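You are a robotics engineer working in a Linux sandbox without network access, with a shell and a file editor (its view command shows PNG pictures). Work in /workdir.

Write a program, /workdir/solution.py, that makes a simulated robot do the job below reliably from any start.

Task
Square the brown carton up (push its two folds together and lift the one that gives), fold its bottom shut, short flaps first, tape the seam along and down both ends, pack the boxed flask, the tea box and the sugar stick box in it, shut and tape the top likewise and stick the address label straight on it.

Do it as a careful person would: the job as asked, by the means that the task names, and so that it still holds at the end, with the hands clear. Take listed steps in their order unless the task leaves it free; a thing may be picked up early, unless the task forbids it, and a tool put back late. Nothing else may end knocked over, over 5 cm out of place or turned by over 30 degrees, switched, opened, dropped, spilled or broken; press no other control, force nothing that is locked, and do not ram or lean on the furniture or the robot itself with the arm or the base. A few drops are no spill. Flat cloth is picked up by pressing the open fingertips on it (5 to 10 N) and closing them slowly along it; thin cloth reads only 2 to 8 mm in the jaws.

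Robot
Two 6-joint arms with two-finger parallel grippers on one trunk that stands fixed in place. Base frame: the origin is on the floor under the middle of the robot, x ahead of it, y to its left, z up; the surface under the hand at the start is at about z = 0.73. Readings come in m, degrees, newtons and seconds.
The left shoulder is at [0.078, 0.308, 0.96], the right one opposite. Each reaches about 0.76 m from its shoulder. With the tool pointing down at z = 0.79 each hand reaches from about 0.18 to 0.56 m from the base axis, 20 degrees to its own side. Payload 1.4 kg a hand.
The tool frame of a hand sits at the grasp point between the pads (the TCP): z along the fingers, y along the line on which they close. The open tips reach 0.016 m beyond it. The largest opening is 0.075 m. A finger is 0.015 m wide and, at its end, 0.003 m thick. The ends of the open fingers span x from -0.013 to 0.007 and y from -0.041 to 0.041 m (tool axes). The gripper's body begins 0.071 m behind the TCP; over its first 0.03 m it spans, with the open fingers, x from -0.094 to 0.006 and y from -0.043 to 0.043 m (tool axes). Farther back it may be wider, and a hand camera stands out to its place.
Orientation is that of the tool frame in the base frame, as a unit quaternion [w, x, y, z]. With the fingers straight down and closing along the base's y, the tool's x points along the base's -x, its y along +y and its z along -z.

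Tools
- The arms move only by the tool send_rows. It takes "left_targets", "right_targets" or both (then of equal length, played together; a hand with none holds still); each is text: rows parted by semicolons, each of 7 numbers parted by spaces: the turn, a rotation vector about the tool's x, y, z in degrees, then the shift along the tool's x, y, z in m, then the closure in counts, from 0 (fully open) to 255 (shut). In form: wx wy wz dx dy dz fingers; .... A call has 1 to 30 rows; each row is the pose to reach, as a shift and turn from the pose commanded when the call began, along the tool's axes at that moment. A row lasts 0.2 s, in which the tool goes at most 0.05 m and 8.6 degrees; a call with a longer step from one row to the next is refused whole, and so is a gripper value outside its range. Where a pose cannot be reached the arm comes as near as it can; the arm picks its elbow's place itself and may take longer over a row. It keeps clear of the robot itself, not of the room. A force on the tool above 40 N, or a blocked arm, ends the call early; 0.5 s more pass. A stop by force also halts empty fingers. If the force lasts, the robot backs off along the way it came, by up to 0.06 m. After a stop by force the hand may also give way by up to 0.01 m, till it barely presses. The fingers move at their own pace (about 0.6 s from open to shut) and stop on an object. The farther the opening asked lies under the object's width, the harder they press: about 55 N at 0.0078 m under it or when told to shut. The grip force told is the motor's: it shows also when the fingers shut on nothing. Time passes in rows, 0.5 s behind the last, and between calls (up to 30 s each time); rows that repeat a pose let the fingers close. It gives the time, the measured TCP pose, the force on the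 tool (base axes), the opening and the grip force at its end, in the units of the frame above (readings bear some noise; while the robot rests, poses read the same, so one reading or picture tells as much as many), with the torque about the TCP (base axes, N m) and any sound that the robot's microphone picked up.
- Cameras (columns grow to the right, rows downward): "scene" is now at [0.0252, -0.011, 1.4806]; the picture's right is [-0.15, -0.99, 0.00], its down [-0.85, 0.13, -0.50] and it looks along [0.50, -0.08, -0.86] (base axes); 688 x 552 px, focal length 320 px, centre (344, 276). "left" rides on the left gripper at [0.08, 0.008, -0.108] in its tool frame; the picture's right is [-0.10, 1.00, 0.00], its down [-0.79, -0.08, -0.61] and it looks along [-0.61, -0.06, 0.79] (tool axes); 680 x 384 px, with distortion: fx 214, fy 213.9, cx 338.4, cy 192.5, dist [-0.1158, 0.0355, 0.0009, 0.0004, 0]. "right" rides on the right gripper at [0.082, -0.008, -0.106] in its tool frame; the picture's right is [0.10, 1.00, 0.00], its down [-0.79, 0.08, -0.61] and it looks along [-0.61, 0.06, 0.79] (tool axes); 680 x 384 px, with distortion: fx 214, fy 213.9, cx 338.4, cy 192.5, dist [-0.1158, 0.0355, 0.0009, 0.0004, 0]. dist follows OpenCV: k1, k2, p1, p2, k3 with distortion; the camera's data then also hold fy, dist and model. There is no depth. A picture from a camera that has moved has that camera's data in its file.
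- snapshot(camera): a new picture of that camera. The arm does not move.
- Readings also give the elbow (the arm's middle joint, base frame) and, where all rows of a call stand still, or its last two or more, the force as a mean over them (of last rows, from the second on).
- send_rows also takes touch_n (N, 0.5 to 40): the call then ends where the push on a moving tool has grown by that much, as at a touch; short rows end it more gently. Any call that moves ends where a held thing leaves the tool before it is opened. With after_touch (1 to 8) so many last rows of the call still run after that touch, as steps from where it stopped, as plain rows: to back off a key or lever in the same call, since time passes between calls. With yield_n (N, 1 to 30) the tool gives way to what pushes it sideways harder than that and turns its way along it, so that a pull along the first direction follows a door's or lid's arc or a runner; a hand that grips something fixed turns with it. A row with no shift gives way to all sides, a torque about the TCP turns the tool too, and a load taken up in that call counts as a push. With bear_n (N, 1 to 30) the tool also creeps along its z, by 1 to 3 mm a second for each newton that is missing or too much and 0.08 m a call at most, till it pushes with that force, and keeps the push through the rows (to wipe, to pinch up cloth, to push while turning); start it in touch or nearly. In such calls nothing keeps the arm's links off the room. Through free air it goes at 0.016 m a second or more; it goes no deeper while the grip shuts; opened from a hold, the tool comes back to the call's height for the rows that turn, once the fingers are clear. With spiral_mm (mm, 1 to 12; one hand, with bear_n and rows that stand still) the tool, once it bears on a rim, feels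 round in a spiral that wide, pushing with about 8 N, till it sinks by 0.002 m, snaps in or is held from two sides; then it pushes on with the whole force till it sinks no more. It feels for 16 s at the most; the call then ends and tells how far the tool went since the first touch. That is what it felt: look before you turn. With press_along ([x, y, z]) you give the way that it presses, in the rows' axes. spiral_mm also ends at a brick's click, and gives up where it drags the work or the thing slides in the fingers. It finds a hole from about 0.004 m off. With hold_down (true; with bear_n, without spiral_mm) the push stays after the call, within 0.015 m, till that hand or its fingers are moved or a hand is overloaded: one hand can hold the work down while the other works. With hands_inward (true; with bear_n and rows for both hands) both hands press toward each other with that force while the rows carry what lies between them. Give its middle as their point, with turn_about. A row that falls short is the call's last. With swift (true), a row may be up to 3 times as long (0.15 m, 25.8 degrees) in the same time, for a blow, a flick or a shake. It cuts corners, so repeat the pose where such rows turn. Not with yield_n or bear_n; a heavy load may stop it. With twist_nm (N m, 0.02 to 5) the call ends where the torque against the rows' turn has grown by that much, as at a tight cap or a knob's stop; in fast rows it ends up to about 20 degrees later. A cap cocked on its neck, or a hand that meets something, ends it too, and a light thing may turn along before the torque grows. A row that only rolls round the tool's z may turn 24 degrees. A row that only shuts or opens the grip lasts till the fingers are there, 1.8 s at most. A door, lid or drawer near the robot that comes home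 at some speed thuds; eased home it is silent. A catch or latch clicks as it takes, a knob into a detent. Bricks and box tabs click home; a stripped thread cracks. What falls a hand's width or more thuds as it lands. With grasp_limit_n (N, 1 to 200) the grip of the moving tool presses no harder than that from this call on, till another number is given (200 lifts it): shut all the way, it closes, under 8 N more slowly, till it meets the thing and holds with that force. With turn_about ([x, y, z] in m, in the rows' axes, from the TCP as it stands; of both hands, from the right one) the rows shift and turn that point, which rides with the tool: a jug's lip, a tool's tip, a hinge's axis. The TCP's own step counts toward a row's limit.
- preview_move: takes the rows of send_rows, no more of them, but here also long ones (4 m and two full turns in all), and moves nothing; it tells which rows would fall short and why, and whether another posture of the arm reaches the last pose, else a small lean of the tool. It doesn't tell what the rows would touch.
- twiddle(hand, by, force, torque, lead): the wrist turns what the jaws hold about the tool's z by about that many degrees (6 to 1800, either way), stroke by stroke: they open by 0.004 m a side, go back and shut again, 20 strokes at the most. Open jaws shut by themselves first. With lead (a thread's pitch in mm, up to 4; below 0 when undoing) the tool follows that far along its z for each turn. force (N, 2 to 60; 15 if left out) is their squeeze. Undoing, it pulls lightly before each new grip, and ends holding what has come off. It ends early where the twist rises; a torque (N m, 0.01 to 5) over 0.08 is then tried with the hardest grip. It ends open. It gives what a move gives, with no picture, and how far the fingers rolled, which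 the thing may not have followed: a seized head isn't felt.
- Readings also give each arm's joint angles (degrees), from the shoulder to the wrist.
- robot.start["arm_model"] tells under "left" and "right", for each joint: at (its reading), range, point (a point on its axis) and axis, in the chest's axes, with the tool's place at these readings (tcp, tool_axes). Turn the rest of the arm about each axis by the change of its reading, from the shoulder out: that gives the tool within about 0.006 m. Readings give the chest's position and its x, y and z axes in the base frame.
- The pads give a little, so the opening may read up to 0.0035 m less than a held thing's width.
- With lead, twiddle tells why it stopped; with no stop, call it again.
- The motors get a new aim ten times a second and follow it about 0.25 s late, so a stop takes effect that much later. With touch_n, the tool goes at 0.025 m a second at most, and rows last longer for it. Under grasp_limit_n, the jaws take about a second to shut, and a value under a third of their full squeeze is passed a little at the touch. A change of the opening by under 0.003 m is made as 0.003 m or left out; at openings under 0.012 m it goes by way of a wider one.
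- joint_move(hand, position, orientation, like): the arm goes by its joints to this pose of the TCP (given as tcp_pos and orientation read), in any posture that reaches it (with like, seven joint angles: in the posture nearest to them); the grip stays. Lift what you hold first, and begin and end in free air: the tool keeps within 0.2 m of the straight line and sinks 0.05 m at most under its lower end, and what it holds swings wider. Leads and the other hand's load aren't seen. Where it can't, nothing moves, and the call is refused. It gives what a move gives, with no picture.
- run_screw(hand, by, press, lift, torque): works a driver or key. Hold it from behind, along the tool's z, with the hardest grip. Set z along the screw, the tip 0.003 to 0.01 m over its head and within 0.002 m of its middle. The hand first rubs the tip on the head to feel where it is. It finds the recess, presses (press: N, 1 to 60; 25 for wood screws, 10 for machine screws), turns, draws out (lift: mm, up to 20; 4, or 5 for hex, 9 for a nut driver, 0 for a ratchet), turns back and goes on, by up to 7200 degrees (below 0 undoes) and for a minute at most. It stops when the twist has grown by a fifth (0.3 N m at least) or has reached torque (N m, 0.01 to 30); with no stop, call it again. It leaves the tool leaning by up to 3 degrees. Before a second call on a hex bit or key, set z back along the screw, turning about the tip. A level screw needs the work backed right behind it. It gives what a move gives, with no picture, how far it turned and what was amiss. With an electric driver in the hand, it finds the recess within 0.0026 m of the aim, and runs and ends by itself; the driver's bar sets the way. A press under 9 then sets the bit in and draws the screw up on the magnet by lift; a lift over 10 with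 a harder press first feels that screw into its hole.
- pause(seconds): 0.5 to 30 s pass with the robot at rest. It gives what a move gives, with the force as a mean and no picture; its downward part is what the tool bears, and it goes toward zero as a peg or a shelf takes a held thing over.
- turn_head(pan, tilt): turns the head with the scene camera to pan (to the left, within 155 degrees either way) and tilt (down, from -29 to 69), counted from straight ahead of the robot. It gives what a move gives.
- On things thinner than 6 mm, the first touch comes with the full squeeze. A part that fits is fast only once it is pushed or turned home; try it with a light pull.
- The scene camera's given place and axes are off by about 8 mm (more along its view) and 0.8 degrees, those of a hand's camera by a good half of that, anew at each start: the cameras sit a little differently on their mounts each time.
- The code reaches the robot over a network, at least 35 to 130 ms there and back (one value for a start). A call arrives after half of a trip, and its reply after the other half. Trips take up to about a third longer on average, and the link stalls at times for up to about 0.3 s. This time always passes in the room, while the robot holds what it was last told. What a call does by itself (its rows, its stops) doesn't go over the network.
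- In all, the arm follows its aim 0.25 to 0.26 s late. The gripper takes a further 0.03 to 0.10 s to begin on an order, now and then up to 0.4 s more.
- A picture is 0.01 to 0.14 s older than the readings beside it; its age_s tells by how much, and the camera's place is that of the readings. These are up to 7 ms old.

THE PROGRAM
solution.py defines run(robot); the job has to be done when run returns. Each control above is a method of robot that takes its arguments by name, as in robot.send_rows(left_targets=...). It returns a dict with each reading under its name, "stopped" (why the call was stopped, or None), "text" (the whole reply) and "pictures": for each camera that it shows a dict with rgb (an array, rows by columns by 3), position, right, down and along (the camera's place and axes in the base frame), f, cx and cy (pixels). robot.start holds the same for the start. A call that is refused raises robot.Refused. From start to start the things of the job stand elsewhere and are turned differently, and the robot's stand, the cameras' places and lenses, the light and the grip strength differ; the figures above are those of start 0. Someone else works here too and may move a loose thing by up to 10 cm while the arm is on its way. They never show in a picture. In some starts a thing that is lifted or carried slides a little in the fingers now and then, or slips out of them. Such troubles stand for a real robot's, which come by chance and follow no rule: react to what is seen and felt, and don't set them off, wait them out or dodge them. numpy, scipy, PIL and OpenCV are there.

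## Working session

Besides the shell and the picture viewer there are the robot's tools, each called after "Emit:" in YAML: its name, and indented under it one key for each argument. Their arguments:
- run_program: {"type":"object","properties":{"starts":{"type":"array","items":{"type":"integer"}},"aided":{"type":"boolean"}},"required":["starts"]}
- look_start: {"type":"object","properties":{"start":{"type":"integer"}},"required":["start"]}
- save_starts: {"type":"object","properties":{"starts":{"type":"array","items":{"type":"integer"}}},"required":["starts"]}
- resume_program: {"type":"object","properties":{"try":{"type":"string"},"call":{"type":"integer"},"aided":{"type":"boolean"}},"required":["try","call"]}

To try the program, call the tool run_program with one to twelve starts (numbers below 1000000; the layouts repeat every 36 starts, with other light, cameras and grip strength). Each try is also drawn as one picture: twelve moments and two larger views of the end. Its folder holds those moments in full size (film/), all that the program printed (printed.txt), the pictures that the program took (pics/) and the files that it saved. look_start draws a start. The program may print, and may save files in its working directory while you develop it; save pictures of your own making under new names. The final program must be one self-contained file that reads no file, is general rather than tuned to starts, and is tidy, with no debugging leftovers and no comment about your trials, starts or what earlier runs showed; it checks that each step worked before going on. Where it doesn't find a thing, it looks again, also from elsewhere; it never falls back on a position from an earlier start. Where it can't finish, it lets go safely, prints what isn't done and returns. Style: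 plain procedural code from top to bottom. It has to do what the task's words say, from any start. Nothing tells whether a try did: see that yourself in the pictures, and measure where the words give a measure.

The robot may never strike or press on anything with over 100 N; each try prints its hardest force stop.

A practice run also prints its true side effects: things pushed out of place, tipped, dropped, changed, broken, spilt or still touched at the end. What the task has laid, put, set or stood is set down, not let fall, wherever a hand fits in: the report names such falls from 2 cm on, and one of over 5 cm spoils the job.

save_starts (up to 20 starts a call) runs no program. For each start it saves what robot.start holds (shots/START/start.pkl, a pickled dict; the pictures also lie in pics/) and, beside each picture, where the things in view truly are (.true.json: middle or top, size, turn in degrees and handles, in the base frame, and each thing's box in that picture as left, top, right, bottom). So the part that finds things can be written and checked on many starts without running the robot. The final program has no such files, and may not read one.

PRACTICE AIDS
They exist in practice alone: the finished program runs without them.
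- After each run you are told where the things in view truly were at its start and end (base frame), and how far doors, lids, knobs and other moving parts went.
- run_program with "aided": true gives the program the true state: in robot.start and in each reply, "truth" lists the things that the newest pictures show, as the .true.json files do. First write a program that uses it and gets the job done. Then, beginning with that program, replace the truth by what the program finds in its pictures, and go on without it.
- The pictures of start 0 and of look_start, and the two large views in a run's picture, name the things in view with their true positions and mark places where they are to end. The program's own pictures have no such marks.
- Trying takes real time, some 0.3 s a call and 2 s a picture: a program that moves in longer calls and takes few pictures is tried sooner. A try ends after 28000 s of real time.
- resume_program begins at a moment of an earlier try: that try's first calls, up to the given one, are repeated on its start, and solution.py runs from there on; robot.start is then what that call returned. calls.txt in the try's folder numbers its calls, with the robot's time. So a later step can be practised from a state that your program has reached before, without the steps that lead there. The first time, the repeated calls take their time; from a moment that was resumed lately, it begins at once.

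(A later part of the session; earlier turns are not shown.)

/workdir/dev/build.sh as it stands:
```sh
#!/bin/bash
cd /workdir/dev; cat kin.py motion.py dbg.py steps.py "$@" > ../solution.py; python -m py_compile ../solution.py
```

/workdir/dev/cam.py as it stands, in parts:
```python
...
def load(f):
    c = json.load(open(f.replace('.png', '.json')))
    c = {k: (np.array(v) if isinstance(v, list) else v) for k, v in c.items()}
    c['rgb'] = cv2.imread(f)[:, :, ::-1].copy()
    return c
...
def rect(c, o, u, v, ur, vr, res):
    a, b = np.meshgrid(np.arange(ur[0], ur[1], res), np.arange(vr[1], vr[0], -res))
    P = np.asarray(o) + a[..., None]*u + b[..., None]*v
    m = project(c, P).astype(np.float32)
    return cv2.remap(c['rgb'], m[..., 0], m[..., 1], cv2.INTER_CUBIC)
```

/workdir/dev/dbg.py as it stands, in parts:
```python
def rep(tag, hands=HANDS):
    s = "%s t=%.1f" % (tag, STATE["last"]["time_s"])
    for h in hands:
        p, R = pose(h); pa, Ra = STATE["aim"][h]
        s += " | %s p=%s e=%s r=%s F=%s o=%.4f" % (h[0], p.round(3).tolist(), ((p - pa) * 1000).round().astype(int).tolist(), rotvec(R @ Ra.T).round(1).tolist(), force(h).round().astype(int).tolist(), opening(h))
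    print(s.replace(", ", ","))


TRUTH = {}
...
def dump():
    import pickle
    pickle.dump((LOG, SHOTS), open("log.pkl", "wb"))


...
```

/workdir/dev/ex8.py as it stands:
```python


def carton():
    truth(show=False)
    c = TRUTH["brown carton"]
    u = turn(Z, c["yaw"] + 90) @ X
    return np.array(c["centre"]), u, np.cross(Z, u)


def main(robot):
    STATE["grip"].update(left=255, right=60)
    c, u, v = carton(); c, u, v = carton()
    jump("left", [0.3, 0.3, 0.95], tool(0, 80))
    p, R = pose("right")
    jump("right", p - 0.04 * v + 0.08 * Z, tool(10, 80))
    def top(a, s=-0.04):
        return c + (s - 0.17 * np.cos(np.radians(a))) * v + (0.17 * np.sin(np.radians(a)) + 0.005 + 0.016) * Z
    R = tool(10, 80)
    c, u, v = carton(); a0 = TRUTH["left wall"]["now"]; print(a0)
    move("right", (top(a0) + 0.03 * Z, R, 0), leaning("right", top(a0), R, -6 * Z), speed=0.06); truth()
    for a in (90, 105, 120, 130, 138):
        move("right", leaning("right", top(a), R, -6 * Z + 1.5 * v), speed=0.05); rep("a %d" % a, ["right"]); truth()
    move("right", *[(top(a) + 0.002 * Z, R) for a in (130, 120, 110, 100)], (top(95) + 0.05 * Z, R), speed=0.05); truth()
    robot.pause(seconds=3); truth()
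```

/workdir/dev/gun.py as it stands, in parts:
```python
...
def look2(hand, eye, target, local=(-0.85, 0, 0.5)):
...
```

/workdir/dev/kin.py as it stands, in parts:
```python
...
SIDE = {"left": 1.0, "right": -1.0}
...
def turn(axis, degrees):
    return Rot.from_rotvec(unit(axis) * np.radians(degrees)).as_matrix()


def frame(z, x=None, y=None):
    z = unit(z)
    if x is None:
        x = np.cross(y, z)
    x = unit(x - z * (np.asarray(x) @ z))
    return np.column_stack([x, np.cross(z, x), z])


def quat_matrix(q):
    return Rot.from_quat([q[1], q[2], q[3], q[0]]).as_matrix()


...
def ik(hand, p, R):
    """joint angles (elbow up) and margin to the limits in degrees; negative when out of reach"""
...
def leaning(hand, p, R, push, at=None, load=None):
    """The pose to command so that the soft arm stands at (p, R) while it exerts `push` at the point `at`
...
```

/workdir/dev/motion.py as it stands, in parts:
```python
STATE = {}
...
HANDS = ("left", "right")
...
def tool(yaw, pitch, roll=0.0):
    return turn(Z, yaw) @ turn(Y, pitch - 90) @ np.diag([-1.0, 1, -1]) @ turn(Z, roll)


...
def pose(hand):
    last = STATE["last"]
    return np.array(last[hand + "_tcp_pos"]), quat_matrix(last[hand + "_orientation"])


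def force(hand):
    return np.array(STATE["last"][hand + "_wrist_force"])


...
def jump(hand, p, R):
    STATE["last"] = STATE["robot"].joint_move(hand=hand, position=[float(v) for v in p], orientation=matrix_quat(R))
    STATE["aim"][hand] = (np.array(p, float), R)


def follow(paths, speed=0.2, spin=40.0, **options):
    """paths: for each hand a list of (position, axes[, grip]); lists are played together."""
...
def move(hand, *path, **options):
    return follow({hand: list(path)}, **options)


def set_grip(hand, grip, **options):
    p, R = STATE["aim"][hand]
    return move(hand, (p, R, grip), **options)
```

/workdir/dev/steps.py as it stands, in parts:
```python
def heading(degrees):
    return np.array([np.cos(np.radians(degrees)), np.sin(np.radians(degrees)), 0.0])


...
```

```bash
cd /workdir/dev; cat > t.py <<'E'
exec(open('kin.py').read()); exec(open('motion.py').read())
print('pitch range by z (rows) and radial distance of TCP from J1 (cols)')
rs=(0.2,0.25,0.3,0.35,0.4,0.45,0.5,0.55,0.6,0.65,0.7)
print('     ',' '.join('%9.2f'%r for r in rs))
for z in (0.75,0.8,0.85,0.9,0.95,1.0,1.05,1.1,1.15):
    row=[]
    for r in rs:
        ok=[p for p in range(-60,170,2) if ik('right',np.array([0.06+r,-0.3,z]),tool(0,p))[1]>2]
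        row.append('%4d..%3d'%(min(ok),max(ok)) if ok else '        -')
    print('%.2f '%z,' '.join(row))
E
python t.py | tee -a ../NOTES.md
cat > mock.py <<'E'
"""dry run: python mock.py runs/NNN  (kinematics only, truth frozen at that run's last snapshots)"""
import sys, pickle, runpy, numpy as np
ns = runpy.run_path('/workdir/solution.py')
LOG, SHOTS = pickle.load(open(sys.argv[1] + '/log.pkl', 'rb'))
truth = {}
for _, last, seen in SHOTS: truth.update(seen)
class Refused(Exception): pass
class Robot:
    Refused = Refused
    def __init__(s):
        s.start = dict(last, truth=list(truth.values())); s.r = dict(s.start, stopped=None, text='', pictures={c: None for c in ('scene', 'left', 'right')})
    def joint_move(s, hand, position, orientation):
        q, m = ns['ik'](hand, np.array(position), ns['quat_matrix'](orientation))
        if m < 1: print('JUMP UNREACHABLE', hand, np.round(position, 3), q.round(), round(m, 1), 'line', sys._getframe(2).f_lineno)
        s.r = dict(s.r, **{hand + '_tcp_pos': position, hand + '_orientation': orientation}); return s.r
    def send_rows(s, left_targets=None, right_targets=None, **k):
        for hand, t in (('left', left_targets), ('right', right_targets)):
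            if t:
                row = [float(x) for x in t.split(';')[-1].split()]
                R = ns['quat_matrix'](s.r[hand + '_orientation'])
                s.r = dict(s.r, **{hand + '_tcp_pos': list(s.r[hand + '_tcp_pos'] + R @ row[3:6]), hand + '_orientation': ns['matrix_quat'](R @ ns['Rot'].from_rotvec(np.radians(row[:3])).as_matrix())})
        return s.r
    def __getattr__(s, n): return lambda **k: s.r
import io, contextlib, os
os.chdir('/tmp')
out = io.StringIO()
try:
    with contextlib.redirect_stdout(out): ns['run'](Robot())
finally:
    print('\n'.join(l for l in out.getvalue().splitlines() if 'REACH' in l)[:3000] or 'dry run ok')
E
```

```text
pitch range by z (rows) and radial distance of TCP from J1 (cols)
           0.20      0.25      0.30      0.35      0.40      0.45      0.50      0.55      0.60      0.65      0.70
0.75    60..150   46..140   34..130   30..120   24..110   18.. 98   12.. 86    6.. 74    0.. 62  -10.. 50  -22.. 36
0.80    54..146   44..136   30..126   22..116   18..108   14.. 98   10.. 86    4.. 74   -2.. 62  -12.. 50  -30.. 36
0.85    44..138   38..128   28..120   16..112   12..102    8.. 94    4.. 82    0.. 70   -6.. 60  -14.. 48  -36.. 34
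0.90    30..128   28..120   20..112    8..104    6.. 98    2.. 88    0.. 78   -6.. 68  -10.. 56  -18.. 44  -30.. 32
0.95    22..112   16..108   12..102    0.. 96   -2.. 90   -4.. 84   -6.. 74  -10.. 62  -14.. 52  -22.. 40  -32.. 28
1.00    14.. 96    4.. 96    2.. 92  -10.. 88  -10.. 82  -10.. 76  -12.. 68  -16.. 56  -20.. 46  -26.. 36  -38.. 24
1.05     8.. 82   -8.. 82  -10.. 82  -18.. 78  -16.. 74  -18.. 68  -18.. 60  -22.. 50  -26.. 40  -32.. 30  -44.. 18
1.10    -2.. 68  -20.. 70  -22.. 70  -26.. 68  -24.. 66  -24.. 60  -26.. 52  -28.. 42  -32.. 34  -38.. 24  -56.. 12
1.15   -14.. 56  -32.. 60  -36.. 60  -34.. 58  -32.. 56  -30.. 50  -32.. 42  -34.. 34  -38.. 26  -44.. 16  -56..  4
```

```bash
cd /workdir/dev; sed -i 's/jump("right", p - 0.04 \* v + 0.08 \* Z, tool(10, 80))/jump("right", p - 0.04 * v + 0.08 * Z, tool(10, 70))/; s/R = tool(10, 80)/R = tool(10, 75)/' ex8.py; ./build.sh gun.py ex8.py; python mock.py ../runs/015_start22
```

```text
JUMP UNREACHABLE right [ 0.479 -0.447  1.108] [-20.  45.  14. 104.  80. -29.] -34.6 line 372
REACH right (np.float64(-26.999846145347895), 0) 33 [ 0.4771 -0.4371  1.1027] [-19.1566  44.9253  13.7608 103.8358  80.4881 -27.6911]
```

```bash
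cd /workdir/dev; sed -i 's/jump("right", p - 0.04 \* v + 0.08 \* Z, tool(10, 70))/jump("right", [0.42, -0.2, 1.0], tool(10, 70))/' ex8.py; ./build.sh gun.py ex8.py; python mock.py ../runs/015_start22
```

```text
dry run ok
```

Emit:
resume_program:
  try: "015_start22"
  call: 81
  aided: true

```text
start 22: the program ran to its end; ended at 111 s after 21 calls; force stops 0; side effects: none; picture: runs/024_start22/film.png
truly, at the start (base frame, m): brown carton middle [0.445, -0.163, 0.732], turned -85.0 degrees; boxed flask middle [0.38, 0.192, 0.757], turned -95.0 degrees; brown carton inside top [0.401, -0.167, 0.818], turned -85.0 degrees; tea box middle [0.498, 0.166, 0.751], turned -114.0 degrees; sugar stick box middle [0.627, 0.003, 0.747], turned 144.0 degrees; address label middle [0.614, 0.207, 0.805], turned -104.0 degrees; brown carton left bottom flap middle [0.353, -0.136, 0.739], turned to 0.0 degrees (shut 90.0, open 0.0); brown carton front bottom flap middle [0.352, -0.171, 0.732], turned to 0.0 degrees (shut 90.0, open 0.0); brown carton left wall middle [0.442, -0.128, 0.739], turned to 2.0 degrees (shut 90.0, open 0.0); brown carton back bottom flap middle [0.366, -0.34, 0.742], turned to 0.0 degrees (shut 90.0, open 0.0); brown carton left top flap middle [0.532, -0.12, 0.739], turned to 0.0 degrees (shut 90.0, open 0.0); brown carton back wall middle [0.459, -0.332, 0.742], turned to 178.0 degrees (shut 90.0, open 0.0); brown carton front top flap middle [0.539, -0.155, 0.732], turned to 0.0 degrees (shut 90.0, open 0.0); brown carton back top flap middle [0.553, -0.324, 0.742], turned to 0.0 degrees (shut 90.0, open 0.0)
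truly, at the end (base frame, m): brown carton middle [0.383, 0.012, 0.732], turned -82.0 degrees; boxed flask middle [0.392, 0.387, 0.757], turned 174.0 degrees; brown carton inside top [0.339, 0.006, 0.818], turned -82.0 degrees; tea box middle [0.492, 0.207, 0.751], turned -127.0 degrees; sugar stick box middle [0.491, 0.302, 0.747], turned 177.0 degrees; address label middle [0.608, 0.232, 0.805], turned -118.0 degrees; brown carton back wall middle [0.403, -0.126, 0.833], turned to 145.0 degrees (shut 90.0, open 0.0); brown carton back top flap middle [0.495, -0.112, 0.833], turned to 0.0 degrees (shut 90.0, open 0.0); brown carton back bottom flap middle [0.31, -0.139, 0.833], turned to 0.0 degrees (shut 90.0, open 0.0); brown carton right wall middle [0.41, -0.177, 0.781], turned to 35.0 degrees (shut 90.0, open 0.0); brown carton right bottom flap middle [0.321, -0.19, 0.781], turned to -0.0 degrees (shut 90.0, open 0.0); brown carton left wall middle [0.375, 0.063, 0.784], turned to 35.0 degrees (shut 90.0, open 0.0); brown carton left top flap middle [0.464, 0.075, 0.783], turned to 0.9 degrees (shut 90.0, open 0.0); brown carton left bottom flap middle [0.286, 0.05, 0.784], turned to 0.0 degrees (shut 90.0, open 0.0); brown carton front top flap middle [0.476, 0.025, 0.732], turned to 0.3 degrees (shut 90.0, open 0.0); brown carton front bottom flap middle [0.29, -0.001, 0.732], turned to 0.0 degrees (shut 90.0, open 0.0)
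truly, parts that move: brown carton left bottom flap turns from 90 (shut) to 0 (open) degrees: 0 at the start, 0 to 0 on the way, 0 at the end; brown carton front bottom flap turns from 90 (shut) to 0 (open) degrees: 0 at the start, 0 to 0 on the way, 0 at the end; brown carton left wall turns from 90 (shut) to 0 (open) degrees: 2 at the start, 2 to 67.2 on the way, 35 at the end; brown carton back bottom flap turns from 90 (shut) to 0 (open) degrees: 0 at the start, 0 to 0 on the way, 0 at the end; brown carton left top flap turns from 90 (shut) to 0 (open) degrees: 0 at the start, 0 to 0.9 on the way, 0.9 at the end; brown carton back wall turns from 90 (shut) to 0 (open) degrees: 178 at the start, 112.8 to 178 on the way, 145 at the end; brown carton front top flap turns from 90 (shut) to 0 (open) degrees: 0 at the start, 0 to 0.3 on the way, 0.3 at the end; brown carton back top flap turns from 90 (shut) to 0 (open) degrees: 0 at the start, 0 to 0 on the way, 0 at the end
67.2
   T: lw=60 ([0.395, -0.05, 0.732], -78.0, 0)
a 90 t=96.0 | r p=[0.395,-0.097,0.908] e=[0,-3,0] r=[0.0,-0.2,-0.0] F=[-3,-2,-2] o=0.0750
   T: lw=57 ([0.39, -0.035, 0.732], -78.0, 0)
a 105 t=97.7 | r p=[0.39,-0.051,0.902] e=[3,0,0] r=[0.3,0.1,0.1] F=[-2,-1,-1] o=0.0750
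   T: lw=57 ([0.39, -0.035, 0.732], -78.0, 0)
a 120 t=99.4 | r p=[0.382,-0.018,0.888] e=[3,-7,5] r=[-1.0,-0.7,-0.3] F=[3,2,1] o=0.0750
   T: lw=51 ([0.388, -0.018, 0.732], -80.0, 0)
a 130 t=100.8 | r p=[0.376,0.0,0.87] e=[2,-11,4] r=[-1.6,-0.5,-0.3] F=[3,3,1] o=0.0750
   T: lw=42 ([0.384, -0.001, 0.732], -81.0, 0)
a 138 t=102.1 | r p=[0.371,0.02,0.851] e=[0,-8,2] r=[-1.5,-0.3,0.0] F=[0,-3,1] o=0.0750
   T: lw=34 ([0.383, 0.012, 0.732], -82.0, 0)
   T: lw=35 ([0.383, 0.012, 0.732], -82.0, 0)
   T: lw=35 ([0.383, 0.012, 0.732], -82.0, 0)
```

```bash
cd /workdir/dev
cat > ex8.py <<'E'


def carton():
    truth(show=False)
    c = TRUTH["brown carton"]
    u = turn(Z, c["yaw"] + 90) @ X
    return np.array(c["centre"]), u, np.cross(Z, u)


def main(robot):
    STATE["grip"].update(left=255, right=60)
    c, u, v = carton(); c, u, v = carton()
    def top(a, s=0.07):
        return c + (s - 0.17 * np.cos(np.radians(a))) * v + (0.17 * np.sin(np.radians(a)) + 0.005 + 0.016) * Z
    R = tool(-20, 75)
    p, RL = pose("left")
    move("left", (p + 0.06 * v + 0.03 * Z, RL), (p + 0.12 * v + 0.12 * Z, RL))
    jump("left", top(108) + 0.05 * Z, R)
    move("left", (top(108) + 0.015 * Z, R, 0), leaning("left", top(112), R, -4 * Z), speed=0.05); truth()
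    p, RR = pose("right")
    move("right", (p - 0.08 * v + 0.03 * Z, RR)); truth()
    for m in (135, 145, 155):
        move("left", *[leaning("left", top(a), R, -3 * Z) for a in range(115, m + 1, 10)], speed=0.05); rep("a %d" % m, ["left"]); truth()
        move("left", *[(top(a) + 0.002 * Z, R) for a in range(m, 95, -10)], (top(100) + 0.04 * Z, R), speed=0.05); truth()
        a = TRUTH["left wall"]["now"]
        if a > 85:
            break
        c, u, v = carton()
    robot.pause(seconds=3); truth()
E
./build.sh gun.py ex8.py; python mock.py ../runs/015_start22
```

```text
REACH right (np.float64(-13.737869964992043), 2) 3 [ 0.4869 -0.4862  1.0585] [-18.9906  50.4713  13.7608 101.6332 115.1265  57.0467]
```

Emit:
resume_program:
  try: "015_start22"
  call: 57
  aided: true

```text
start 22: the program ran to its end; ended at 105 s after 25 calls; force stops 0; side effects: none; picture: runs/025_start22/film.png
truly, at the start (base frame, m): brown carton middle [0.445, -0.163, 0.732], turned -85.0 degrees; boxed flask middle [0.38, 0.192, 0.757], turned -95.0 degrees; brown carton inside top [0.401, -0.167, 0.818], turned -85.0 degrees; tea box middle [0.498, 0.166, 0.751], turned -114.0 degrees; sugar stick box middle [0.627, 0.003, 0.747], turned 144.0 degrees; address label middle [0.614, 0.207, 0.805], turned -104.0 degrees; brown carton left bottom flap middle [0.353, -0.136, 0.739], turned to 0.0 degrees (shut 90.0, open 0.0); brown carton front bottom flap middle [0.352, -0.171, 0.732], turned to 0.0 degrees (shut 90.0, open 0.0); brown carton left wall middle [0.442, -0.128, 0.739], turned to 2.0 degrees (shut 90.0, open 0.0); brown carton back bottom flap middle [0.366, -0.34, 0.742], turned to 0.0 degrees (shut 90.0, open 0.0); brown carton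 left top flap middle [0.532, -0.12, 0.739], turned to 0.0 degrees (shut 90.0, open 0.0); brown carton back wall middle [0.459, -0.332, 0.742], turned to 178.0 degrees (shut 90.0, open 0.0); brown carton front top flap middle [0.539, -0.155, 0.732], turned to 0.0 degrees (shut 90.0, open 0.0); brown carton back top flap middle [0.553, -0.324, 0.742], turned to 0.0 degrees (shut 90.0, open 0.0)
truly, at the end (base frame, m): brown carton middle [0.364, -0.094, 0.732], turned -70.0 degrees; boxed flask middle [0.392, 0.387, 0.757], turned 174.0 degrees; brown carton inside top [0.322, -0.109, 0.818], turned -70.0 degrees; tea box middle [0.491, 0.168, 0.751], turned -120.0 degrees; sugar stick box middle [0.491, 0.302, 0.747], turned 177.0 degrees; address label middle [0.608, 0.232, 0.805], turned -118.0 degrees; brown carton back wall middle [0.404, -0.206, 0.857], turned to 134.3 degrees (shut 90.0, open 0.0); brown carton back top flap middle [0.492, -0.175, 0.857], turned to 0.0 degrees (shut 90.0, open 0.0); brown carton back bottom flap middle [0.316, -0.238, 0.857], turned to 0.0 degrees (shut 90.0, open 0.0); brown carton left wall middle [0.344, -0.036, 0.796], turned to 45.7 degrees (shut 90.0, open 0.0); brown carton right bottom flap middle [0.34, -0.295, 0.793], turned to 0.1 degrees (shut 90.0, open 0.0); brown carton left bottom flap middle [0.259, -0.066, 0.796], turned to 0.0 degrees (shut 90.0, open 0.0); brown carton left top flap middle [0.429, -0.007, 0.795], turned to 1.4 degrees (shut 90.0, open 0.0); brown carton front bottom flap middle [0.276, -0.126, 0.733], turned to 1.2 degrees (shut 90.0, open 0.0); brown carton front top flap middle [0.453, -0.063, 0.732], turned to 0.3 degrees (shut 90.0, open 0.0); red tape gun middle [0.531, -0.549, 0.759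], turned 14.0 degrees
truly, parts that move: brown carton left bottom flap turns from 90 (shut) to 0 (open) degrees: 0 at the start, 0 to 0 on the way, 0 at the end; brown carton front bottom flap turns from 90 (shut) to 0 (open) degrees: 0 at the start, 0 to 1.2 on the way, 1.2 at the end; brown carton left wall turns from 90 (shut) to 0 (open) degrees: 2 at the start, 2 to 108.3 on the way, 45.7 at the end; brown carton back bottom flap turns from 90 (shut) to 0 (open) degrees: 0 at the start, 0 to 0 on the way, 0 at the end; brown carton left top flap turns from 90 (shut) to 0 (open) degrees: 0 at the start, 0 to 3.4 on the way, 1.4 at the end; brown carton back wall turns from 90 (shut) to 0 (open) degrees: 178 at the start, 71.7 to 178 on the way, 134.3 at the end; brown carton front top flap turns from 90 (shut) to 0 (open) degrees: 0 at the start, 0 to 0.3 on the way, 0.3 at the end; brown carton back top flap turns from 90 (shut) to 0 (open) degrees: 0 at the start, 0 to 0 on the way, 0 at the end
   T: fb=1 lt=3 lw=87 ([0.364, -0.095, 0.732], -71.0, 0)
   T: fb=1 lt=1 lw=45 ([0.364, -0.094, 0.732], -70.0, 0)
a 135 t=78.2 | l p=[0.361,0.082,0.865] e=[1,-1,-1] r=[0.3,0.3,0.1] F=[0,-1,1] o=0.0750
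   T: fb=1 lt=1 lw=45 ([0.364, -0.094, 0.732], -70.0, 0)
   T: fb=1 lt=1 lw=45 ([0.364, -0.094, 0.732], -70.0, 0)
a 145 t=86.9 | l p=[0.288,0.104,0.845] e=[0,-2,0] r=[0.5,0.1,0.3] F=[1,-1,2] o=0.0750
   T: fb=1 lt=1 lw=45 ([0.364, -0.094, 0.732], -70.0, 0)
   T: fb=1 lt=1 lw=45 ([0.364, -0.094, 0.732], -70.0, 0)
a 155 t=96.0 | l p=[0.283,0.119,0.822] e=[0,-1,2] r=[0.0,-0.5,-0.0] F=[0,-2,2] o=0.0750
   T: fb=1 lt=1 lw=45 ([0.364, -0.094, 0.732], -70.0, 0)
   T: fb=1 lt=1 lw=45 ([0.364, -0.094, 0.732], -70.0, 0)
   T: fb=1 lt=1 lw=45 ([0.364, -0.094, 0.732], -70.0, 0)
```

```bash
cd /workdir/dev; cat cam.py; cat > ex9.py <<'E'


def main(robot):
    jump("left", [0.3, 0.45, 1.0], tool(0, 70))
    p = np.array([0.40, -0.15, 0.93])
    STATE["aim"]["right"] = (p, tool(0, 80))
    jump("right", p, tool(0, 80))
    c = p + tool(0, 80) @ [-0.02, 0, -0.08]
    look2("left", c + 0.36 * Y, c, (-0.1, 0, 1)); truth("left", show=False)
    R = tool(0, 80, -90)
    jump("right", p, R); truth("left", show=False)
    set_grip("right", 255); truth("left", show=False)
    jump("right", p, tool(0, 80, 90)); truth("left", show=False)
E
./build.sh gun.py ex9.py; python mock.py ../runs/015_start22
```

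```text
import json, numpy as np, cv2
def load(f):
    c = json.load(open(f.replace('.png', '.json')))
    c = {k: (np.array(v) if isinstance(v, list) else v) for k, v in c.items()}
    c['rgb'] = cv2.imread(f)[:, :, ::-1].copy()
    return c
def project(c, P):
    d = np.asarray(P, float) - c['position']
    z = d @ c['along']; x = d @ c['right'] / z; y = d @ c['down'] / z
    if 'dist' in c:
        k1, k2, p1, p2, _ = c['dist']; r = x*x + y*y; k = 1 + k1*r + k2*r*r
        x, y = x*k + 2*p1*x*y + p2*(r + 2*x*x), y*k + p1*(r + 2*y*y) + 2*p2*x*y
    return np.stack([c['cx'] + c['f']*x, c['cy'] + c.get('fy', c['f'])*y], -1)
def ray(c, uv):
    uv = np.asarray(uv, float).reshape(-1, 1, 2)
    K = np.array([[c['f'], 0, c['cx']], [0, c.get('fy', c['f']), c['cy']], [0, 0, 1]])
    n = cv2.undistortPoints(uv, K, np.array(c.get('dist', np.zeros(5)), float)).reshape(-1, 2)
    return c['along'] + n[:, :1]*c['right'] + n[:, 1:]*c['down']
def onz(c, uv, z):
    d = ray(c, uv); return c['position'] + d*((z - c['position'][2])/d[:, 2:])
def rect(c, o, u, v, ur, vr, res):
    a, b = np.meshgrid(np.arange(ur[0], ur[1], res), np.arange(vr[1], vr[0], -res))
    P = np.asarray(o) + a[..., None]*u + b[..., None]*v
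    m = project(c, P).astype(np.float32)
    return cv2.remap(c['rgb'], m[..., 0], m[..., 1], cv2.INTER_CUBIC)
dry run ok
```

Emit:
resume_program:
  try: "012_start22"
  call: 31

```text
start 22: the program ran to its end; ended at 56 s after 10 calls; force stops 0; side effects: none; picture: runs/026_start22/film.png
truly, at the start (base frame, m): brown carton middle [0.445, -0.163, 0.732], turned -85.0 degrees; boxed flask middle [0.38, 0.192, 0.757], turned -95.0 degrees; brown carton inside top [0.401, -0.167, 0.818], turned -85.0 degrees; tea box middle [0.498, 0.166, 0.751], turned -114.0 degrees; sugar stick box middle [0.627, 0.003, 0.747], turned 144.0 degrees; address label middle [0.614, 0.207, 0.805], turned -104.0 degrees; brown carton left bottom flap middle [0.353, -0.136, 0.739], turned to 0.0 degrees (shut 90.0, open 0.0); brown carton front bottom flap middle [0.352, -0.171, 0.732], turned to 0.0 degrees (shut 90.0, open 0.0); brown carton left wall middle [0.442, -0.128, 0.739], turned to 2.0 degrees (shut 90.0, open 0.0); brown carton back bottom flap middle [0.366, -0.34, 0.742], turned to 0.0 degrees (shut 90.0, open 0.0); brown carton left top flap middle [0.532, -0.12, 0.739], turned to 0.0 degrees (shut 90.0, open 0.0); brown carton back wall middle [0.459, -0.332, 0.742], turned to 178.0 degrees (shut 90.0, open 0.0); brown carton front top flap middle [0.539, -0.155, 0.732], turned to 0.0 degrees (shut 90.0, open 0.0); brown carton back top flap middle [0.553, -0.324, 0.742], turned to 0.0 degrees (shut 90.0, open 0.0)
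truly, at the end (base frame, m): brown carton middle [0.413, -0.108, 0.732], turned -82.0 degrees; boxed flask middle [0.392, 0.387, 0.757], turned 174.0 degrees; brown carton inside top [0.369, -0.114, 0.818], turned -82.0 degrees; tea box middle [0.491, 0.168, 0.751], turned -120.0 degrees; address label middle [0.608, 0.232, 0.805], turned -118.0 degrees; brown carton left wall middle [0.408, -0.073, 0.739], turned to 2.0 degrees (shut 90.0, open 0.0); brown carton front bottom flap middle [0.32, -0.12, 0.732], turned to 0.0 degrees (shut 90.0, open 0.0); brown carton left bottom flap middle [0.319, -0.085, 0.739], turned to 0.0 degrees (shut 90.0, open 0.0); brown carton back wall middle [0.436, -0.276, 0.742], turned to 178.0 degrees (shut 90.0, open 0.0); brown carton front top flap middle [0.506, -0.095, 0.732], turned to 0.0 degrees (shut 90.0, open 0.0); brown carton left top flap middle [0.497, -0.061, 0.739], turned to 0.0 degrees (shut 90.0, open 0.0); brown carton back bottom flap middle [0.343, -0.289, 0.742], turned to 0.0 degrees (shut 90.0, open 0.0); brown carton back top flap middle [0.529, -0.263, 0.742], turned to 0.0 degrees (shut 90.0, open 0.0); label feeder middle [0.631, 0.22, 0.767], turned -118.0 degrees
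truly, parts that move: brown carton left bottom flap turns from 90 (shut) to 0 (open) degrees: 0 at the start, 0 to 0 on the way, 0 at the end; brown carton front bottom flap turns from 90 (shut) to 0 (open) degrees: 0 at the start, 0 to 0 on the way, 0 at the end; brown carton left wall turns from 90 (shut) to 0 (open) degrees: 2 at the start, 2 to 2 on the way, 2 at the end; brown carton back bottom flap turns from 90 (shut) to 0 (open) degrees: 0 at the start, 0 to 0 on the way, 0 at the end; brown carton left top flap turns from 90 (shut) to 0 (open) degrees: 0 at the start, 0 to 0 on the way, 0 at the end; brown carton back wall turns from 90 (shut) to 0 (open) degrees: 178 at the start, 178 to 178 on the way, 178 at the end; brown carton front top flap turns from 90 (shut) to 0 (open) degrees: 0 at the start, 0 to 0 on the way, 0 at the end; brown carton back top flap turns from 90 (shut) to 0 (open) degrees: 0 at the start, 0 to 0 on the way, 0 at the end
```

```bash
cd /workdir/dev; cat > t.py <<'E'
exec(open('kin.py').read()); exec(open('cam.py').read())
import pickle,glob
LOG,SH=pickle.load(open('../runs/026_start22/log.pkl','rb'))
fs=sorted(glob.glob('../runs/026_start22/pics/*left.png'))[-4:]
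tiles=[]
for k,(f,(cam,last,_)) in enumerate(zip(fs,SH)):
    if k==3: continue
    c=load(f); p=np.array(last['right_tcp_pos']); R=quat_matrix(last['right_orientation'])
    a=R[:,0] if k==0 else R[:,1]
    o=p+(R[:,1]*0.0 if k==0 else -0.02*R[:,0])
    im=rect(c,o,a,-R[:,2],(-0.12,0.12),(-0.03,0.27),0.0005)
    im=np.clip(im.astype(float)*1.9,0,255).astype(np.uint8).copy()
    for g in np.arange(-0.12,0.121,0.02):
        x=int((g+0.12)/0.0005); cv2.line(im,(x,0),(x,600),(255,0,0) if abs(g)<1e-6 else (0,160,0),1); cv2.putText(im,'%d'%round(g*100),(x+2,12),0,0.4,(255,0,0))
    for g in np.arange(-0.02,0.27,0.02):
        y=int((0.27-g)/0.0005); cv2.line(im,(0,y),(480,y),(255,0,0) if abs(g)<1e-6 else (0,160,0),1); cv2.putText(im,'%d'%round(-g*100),(2,y-2),0,0.4,(255,0,0))
    tiles.append(im[:600,:480])
cv2.imwrite('../v/out.png',np.hstack(tiles)[:,:,::-1])
E
python t.py
```

```text
(no output)
```

View /workdir/v/out.png

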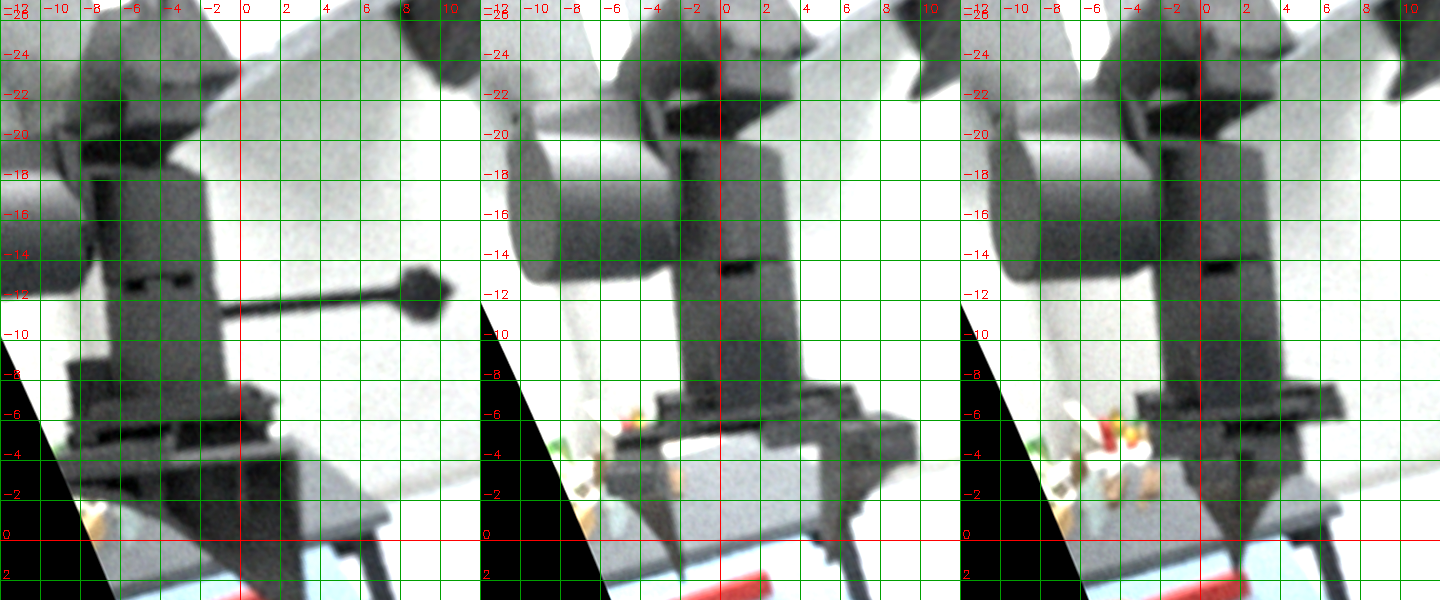

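```bash
cd /workdir/dev
cat > steps2.py <<'E'


def cos(degrees):
    return np.cos(np.radians(degrees))


def sin(degrees):
    return np.sin(np.radians(degrees))


def square2(top=145):
    c = TRUTH["brown carton"]
    u = turn(Z, c["yaw"] + 90) @ X; v = np.cross(Z, u)
    fl = np.array(c["centre"]) + 0.12 * v; fl[2] = 0.73
    fr = fl - 0.41 * v
    RL = turn(u, -47) @ turn(v, -20) @ frame(-Z, x=-u)
    pl = fl + 0.018 * v - RL @ [0, 0, 0.016]
    spot = np.array([0, 0.007, 0.006])
    def axes(lean):
        return turn(u, -lean) @ turn(v, -8) @ frame(-Z, x=-u)
    def right(length, tilt, lean, push):
        C = A + length * (-cos(tilt) * v + sin(tilt) * Z)
        return leaning("right", C - axes(lean) @ spot, axes(lean), push, C)
    def along(tilt):
        return cos(tilt) * v - sin(tilt) * Z
    RR = axes(-15)
    pr = fr - 0.02 * v - RR @ [0, 0, 0.016]
    jump("left", pl + 0.1 * Z, RL); jump("right", pr + 0.1 * Z, RR)
    follow({"left": [(pl + 0.02 * Z, RL, 255)], "right": [(pr + 0.02 * Z, RR, 255)]}, grasp_limit_n=200)
    follow({"left": [(pl - 0.006 * Z, RL)], "right": [(pr - 0.004 * Z, RR)]}, speed=0.03); rep("touch")
    pl[2] = pose("left")[0][2]; pr[2] = pose("right")[0][2]
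    follow({"left": [leaning("left", pl - 0.018 * v, RL, -4 * v - 4 * Z)], "right": [leaning("right", pr + 0.02 * v, RR, 6 * v - 1 * Z)]}, speed=0.04); rep("push")
    pl = pose("left")[0]; p, R = pose("right")
    A = p + R @ spot + 0.41 * v
    follow({"left": [leaning("left", pl, RL, -4 * v - 4 * Z)], "right": [right(0.41, t, 1.2 * t - 15, 6 * along(t) + 0.4 * Z) for t in (5, 10, 15, 20, 25, 30)]}, speed=0.1); rep("tilt", ["right"]); truth()
    for f in (12, 16, 19, 22, 25, 28, 31):
        follow({"left": [leaning("left", pl, RL, -0.3 * f * v - (3 + 0.2 * f) * Z)] * 4, "right": [right(0.41, 30, 21, f * along(30) + 0.4 * Z)] * 4}, speed=0.08)
        p, R = pose("right")
        span = np.linalg.norm(p + R @ spot - A)
        print("f", f, round(span, 3), force("right").round())
        if span < 0.39:
            break
    def arc(a):
        x, z = 0.237 + 0.167 * cos(a), 0.167 * sin(a)
        tilt = np.degrees(np.arctan2(z, x))
        return right(np.hypot(x, z), tilt, np.interp(a, [70, 105, 125], [15, 35, 45]), 3 * along(np.interp(a, [90, 120], [tilt, 85])))
    for a in (75, 90, 105):
        follow({"left": [leaning("left", pl, RL, -2 * v - 3 * Z)], "right": [arc(a)]}, speed=0.06); truth()
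    move("left", (pl + 0.06 * v + 0.03 * Z, RL), (pl + 0.2 * v + 0.15 * Z, RL)); truth()
    for a in range(115, top + 1, 10):
        move("right", arc(a), speed=0.06); truth()
    move("right", *[arc(a) for a in range(top, 80, -10)], speed=0.06); truth()
    p, R = pose("right")
    move("right", (p - 0.05 * v + 0.04 * Z, R), speed=0.06); truth()
E
cat > ex10.py <<'E'


def main(robot):
    truth()
    square2()
E
./build.sh gun.py steps2.py ex10.py; python - <<'E'
import pickle
L,S=pickle.load(open('/workdir/runs/014_start22/log.pkl','rb')); import os; os.makedirs('/tmp/m0',exist_ok=True); pickle.dump((L,S[:1]),open('/tmp/m0/log.pkl','wb'))
E
python mock.py /tmp/m0
```

```text
REACH right (np.float64(-5.8227315732817715), 2) 3 [ 0.3983 -0.0872  0.8716] [ 43.9734  61.9441  46.1806  93.8227 128.9432  41.7472]
REACH right (np.float64(-10.187817762919167), 2) 3 [ 0.3951 -0.0652  0.8524] [ 46.0966  69.6341  35.6718  98.1878 128.1566  44.2828]
REACH right (np.float64(-19.662494436904325), 2) 3 [ 0.3923 -0.0468  0.8298] [ 47.7883  83.0042  14.0106 107.6625 127.4919  46.2572]
REACH right (np.float64(-19.662494436904325), 0) 19 [ 0.3923 -0.0468  0.8298] [ 47.7883  83.0042  14.0106 107.6625 127.4919  46.2572]
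```

```bash
cd /workdir/dev; sed -i 's/return turn(u, -lean) @ turn(v, -8) @ frame(-Z, x=-u)/return turn(u, -lean) @ turn(v, -np.interp(lean, [20, 40], [8, 22])) @ frame(-Z, x=-u)/; s/\[15, 35, 45\]/[15, 33, 40]/' steps2.py; ./build.sh gun.py steps2.py ex10.py; python mock.py /tmp/m0
```

```text
dry run ok
```

Emit:
resume_program:
  try: "012_start22"
  call: 31
  aided: true

```text
start 22: the program ran to its end; ended at 87 s after 35 calls; force stops 0; side effects: none; picture: runs/027_start22/film.png
truly, at the start (base frame, m): brown carton middle [0.445, -0.163, 0.732], turned -85.0 degrees; boxed flask middle [0.38, 0.192, 0.757], turned -95.0 degrees; brown carton inside top [0.401, -0.167, 0.818], turned -85.0 degrees; tea box middle [0.498, 0.166, 0.751], turned -114.0 degrees; sugar stick box middle [0.627, 0.003, 0.747], turned 144.0 degrees; address label middle [0.614, 0.207, 0.805], turned -104.0 degrees; brown carton left bottom flap middle [0.353, -0.136, 0.739], turned to 0.0 degrees (shut 90.0, open 0.0); brown carton front bottom flap middle [0.352, -0.171, 0.732], turned to 0.0 degrees (shut 90.0, open 0.0); brown carton left wall middle [0.442, -0.128, 0.739], turned to 2.0 degrees (shut 90.0, open 0.0); brown carton back bottom flap middle [0.366, -0.34, 0.742], turned to 0.0 degrees (shut 90.0, open 0.0); brown carton left top flap middle [0.532, -0.12, 0.739], turned to 0.0 degrees (shut 90.0, open 0.0); brown carton back wall middle [0.459, -0.332, 0.742], turned to 178.0 degrees (shut 90.0, open 0.0); brown carton front top flap middle [0.539, -0.155, 0.732], turned to 0.0 degrees (shut 90.0, open 0.0); brown carton back top flap middle [0.553, -0.324, 0.742], turned to 0.0 degrees (shut 90.0, open 0.0)
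truly, at the end (base frame, m): brown carton middle [0.409, -0.101, 0.732], turned -82.0 degrees; boxed flask middle [0.392, 0.387, 0.757], turned 174.0 degrees; tea box middle [0.491, 0.168, 0.751], turned -120.0 degrees; sugar stick box middle [0.491, 0.302, 0.747], turned 177.0 degrees; address label middle [0.608, 0.232, 0.805], turned -118.0 degrees; brown carton right wall middle [0.427, -0.232, 0.818], turned to 83.2 degrees (shut 90.0, open 0.0); brown carton back wall middle [0.412, -0.121, 0.904], turned to 96.8 degrees (shut 90.0, open 0.0); brown carton right bottom flap middle [0.338, -0.244, 0.818], turned to -0.0 degrees (shut 90.0, open 0.0); brown carton right top flap middle [0.516, -0.22, 0.818], turned to -0.0 degrees (shut 90.0, open 0.0); brown carton back bottom flap middle [0.319, -0.134, 0.904], turned to 0.0 degrees (shut 90.0, open 0.0); brown carton back top flap middle [0.505, -0.108, 0.904], turned to 0.0 degrees (shut 90.0, open 0.0); brown carton left wall middle [0.394, 0.009, 0.818], turned to 83.2 degrees (shut 90.0, open 0.0); brown carton left bottom flap middle [0.305, -0.003, 0.818], turned to 0.0 degrees (shut 90.0, open 0.0); brown carton left top flap middle [0.483, 0.022, 0.818], turned to 0.0 degrees (shut 90.0, open 0.0); brown carton front bottom flap middle [0.316, -0.114, 0.732], turned to 0.2 degrees (shut 90.0, open 0.0); brown carton front top flap middle [0.502, -0.088, 0.732], turned to 0.0 degrees (shut 90.0, open 0.0)
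truly, parts that move: brown carton left bottom flap turns from 90 (shut) to 0 (open) degrees: 0 at the start, 0 to 0 on the way, 0 at the end; brown carton front bottom flap turns from 90 (shut) to 0 (open) degrees: 0 at the start, 0 to 0.2 on the way, 0.2 at the end; brown carton left wall turns from 90 (shut) to 0 (open) degrees: 2 at the start, 2 to 135 on the way, 83.2 at the end; brown carton back bottom flap turns from 90 (shut) to 0 (open) degrees: 0 at the start, 0 to 0 on the way, 0 at the end; brown carton left top flap turns from 90 (shut) to 0 (open) degrees: 0 at the start, 0 to 0 on the way, 0 at the end; brown carton back wall turns from 90 (shut) to 0 (open) degrees: 178 at the start, 45 to 178 on the way, 96.8 at the end; brown carton front top flap turns from 90 (shut) to 0 (open) degrees: 0 at the start, 0 to 0 on the way, 0 at the end; brown carton back top flap turns from 90 (shut) to 0 (open) degrees: 0 at the start, 0 to 0 on the way, 0 at the end
   T: lw=2 ([0.413, -0.108, 0.732], -82.0, 0)
touch t=52.7 | l p=[0.39,0.036,0.746] e=[3,-3,12] r=[-1.6,-0.8,-0.8] F=[-5,6,10] o=0.0000 | r p=[0.456,-0.42,0.747] e=[1,-1,5] r=[-0.2,-0.3,-0.2] F=[-1,1,1] o=0.0000
push t=54.7 | l p=[0.392,0.03,0.747] e=[12,11,8] r=[-0.2,-1.7,2.0] F=[-3,8,6] o=0.0000 | r p=[0.449,-0.393,0.747] e=[12,-26,1] r=[-4.0,-2.8,-0.3] F=[1,-5,1] o=0.0000
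tilt t=57.7 | r p=[0.44,-0.328,0.95] e=[4,-19,6] r=[-4.1,-0.9,-1.0] F=[-3,-4,0] o=0.0000
   T: lw=2 ([0.409, -0.086, 0.791], -83.0, 30)
f 12 0.399 [ 2. -9.  4.]
f 16 0.398 [  3. -11.   6.]
f 19 0.397 [  3. -14.   8.]
f 22 0.396 [  3. -16.  10.]
f 25 0.395 [  2. -18.  11.]
f 28 0.394 [  2. -20.  12.]
f 31 0.393 [  2. -24.  13.]
   T: lw=78 ([0.409, -0.103, 0.732], -83.0, 0)
   T: lw=92 ([0.409, -0.104, 0.732], -83.0, 0)
   T: lw=106 ([0.409, -0.104, 0.732], -82.0, 0)
   T: lw=105 ([0.409, -0.104, 0.732], -82.0, 0)
   T: lw=114 ([0.409, -0.102, 0.732], -82.0, 0)
   T: lw=123 ([0.409, -0.101, 0.732], -82.0, 0)
   T: lw=133 ([0.409, -0.101, 0.732], -82.0, 0)
   T: lw=135 ([0.409, -0.101, 0.732], -82.0, 0)
   T: lw=91 ([0.409, -0.101, 0.732], -82.0, 0)
   T: lw=83 ([0.409, -0.101, 0.732], -82.0, 0)
```

```bash
cd /workdir/dev
cat > t.py <<'E'
exec(open('kin.py').read()); exec(open('motion.py').read())
def poses(hand,c,yaw,toe,p0,roll=0):
    s=SIDE[hand]; u=turn(Z,yaw)@X; v=np.cross(Z,u)
    for k in np.linspace(0,90,7):
        R=turn(Z,yaw)@turn(Y,p0+k-90)@turn(X,-s*toe)@np.diag([-1.,1,-1])@turn(Z,roll*s)
        h=0.73+0.137*np.sin(np.radians(k))+0.087*np.cos(np.radians(k))+0.01
        yield np.array([c[0],c[1],h])+s*0.124*v-0.016*R[:,2],R
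for y in (0,-0.1,-0.18):
  for x in (0.3,0.35,0.4,0.45,0.5):
    print(x,y,[max((round(min(ik(h,p,R)[1] for h in HANDS for p,R in poses(h,(x,y),0,toe,p0))),p0) for p0 in range(-20,50,5)) for toe in (32,40,50,60)])
E
python t.py
```

```text
0.3 0 [(3, 45), (6, 45), (7, 45), (10, 45)]
0.35 0 [(6, 30), (8, 35), (12, 35), (17, 35)]
0.4 0 [(5, 25), (10, 25), (15, 25), (17, 25)]
0.45 0 [(3, 15), (3, 20), (9, 20), (14, 20)]
0.5 0 [(-8, 10), (2, 10), (6, 10), (10, 10)]
0.3 -0.1 [(0, 40), (1, 40), (6, 30), (4, 35)]
0.35 -0.1 [(2, 30), (4, 25), (6, 25), (2, 25)]
0.4 -0.1 [(4, 20), (4, 20), (4, 20), (1, 20)]
0.45 -0.1 [(-1, 15), (0, 15), (0, 10), (1, 10)]
0.5 -0.1 [(-9, 5), (-5, 5), (-1, 5), (-4, 0)]
0.3 -0.18 [(3, 25), (8, 20), (1, 25), (-3, 25)]
0.35 -0.18 [(4, 20), (5, 15), (0, 15), (-6, 15)]
0.4 -0.18 [(2, 15), (2, 10), (0, 10), (-7, 10)]
0.45 -0.18 [(-3, 10), (-6, 10), (-4, 5), (-8, 0)]
0.5 -0.18 [(-16, 0), (-11, 0), (-19, 0), (-25, 0)]
```

```bash
cd /workdir/dev; cat >> steps2.py <<'E'


def carton_frame():
    truth(show=False)
    c = TRUTH["brown carton"]
    return np.array(c["centre"]), c["yaw"]


def tumble(start, yaw, goal, goal_yaw, long_half, high_half, toe=45, p0=22):
    """start, goal: centre over the table; long_half: half extent away from the robot at the start"""
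    def at(hand, k, gap, rise, f):
        s = SIDE[hand]
        a = yaw + (goal_yaw - yaw) * k / 90
        v = heading(a + 90)
        R = turn(Z, a) @ turn(Y, p0 + k - 90) @ turn(X, -s * toe) @ np.diag([-1.0, 1, -1])
        c = np.array([*(np.array(start[:2]) + (np.array(goal[:2]) - start[:2]) * k / 90), 0.73 + long_half * sin(k) + high_half * cos(k) + rise])
        tip = c + s * (0.1235 + gap) * v
        return leaning(hand, tip - 0.016 * R[:, 2], R, -s * f * v + (0.4 * Z if rise > 0 else 0 * Z), tip) + (255,)
    for hand in HANDS:
        p, R, _ = at(hand, 0, 0.04, 0, 0)
        jump(hand, p + 0.1 * Z, R)
    follow({h: [at(h, 0, 0.04, 0, 0), at(h, 0, 0.01, 0, 0)] for h in HANDS}, speed=0.12)
    follow({h: [at(h, 0, 0, 0, 6)] for h in HANDS}, speed=0.05); rep("squeeze"); truth()
    follow({h: [at(h, k, 0, 0.015, 6) for k in (0, 15, 30, 45)] for h in HANDS}, speed=0.08, spin=25); truth()
    follow({h: [at(h, k, 0, 0.015, 6) for k in (60, 75, 90)] + [at(h, 90, 0, -0.004, 6)] for h in HANDS}, speed=0.08, spin=25); rep("down"); truth()
    follow({h: [at(h, 90, 0.0, 0, 0), at(h, 90, 0.04, 0, 0)] for h in HANDS}, speed=0.08); truth()
E
cat > ex10.py <<'E'


def main(robot):
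    c, yaw = carton_frame(); c, yaw = carton_frame()
    c = c - 0.01 * heading(yaw + 180)
    jump("right", [0.4, -0.35, 1.0], tool(0, 70))
    tumble(c, yaw + 90, np.array([0.41, -0.05]), 0, 0.137, 0.087)
    rim = 0.917
    c = np.array([0.41, -0.05, rim]); u, v = X, Y
    def at(hand, phi, r, toe, gap=0.004):
        s = SIDE[hand]
        R = turn(v, -8) @ tool(-90 * s, 90 - toe)
        tip = c + s * 0.12 * v + r * (-s * sin(phi) * v + cos(phi) * Z) + gap * (s * cos(phi) * v + sin(phi) * Z)
        return tip - R @ [-0.005, 0, 0.016], R, 255
    for h in HANDS:
        jump(h, *at(h, 0, 0.06, 40, 0.05)[:2])
    follow({h: [at(h, a, 0.06, 40, 0.01) for a in (0, 20, 45)] for h in HANDS}, speed=0.05); truth()
    follow({h: [at(h, a, 0.055, 40) for a in (60, 75, 90)] for h in HANDS}, speed=0.05); rep("90"); truth()
    move("left", *[at("left", a, 0.06, 40) for a in (70, 45, 20)], at("left", 0, 0.08, 40, 0.05), speed=0.05); truth()
    for m in (110, 130, 150):
        move("right", *[at("right", a, 0.055, np.interp(a, [90, 120], [30, 0])) for a in range(90, m + 1, 10)], speed=0.05); truth()
        move("right", *[at("right", a, 0.055, np.interp(a, [90, 120], [30, 0])) for a in range(m, 29, -20)], speed=0.05); truth()
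E
./build.sh gun.py steps2.py ex10.py; python mock.py ../runs/027_start22; tail -1 ../runs/027_start22/calls.txt
```

```text
dry run ok
66 86.9 s snapshot
```

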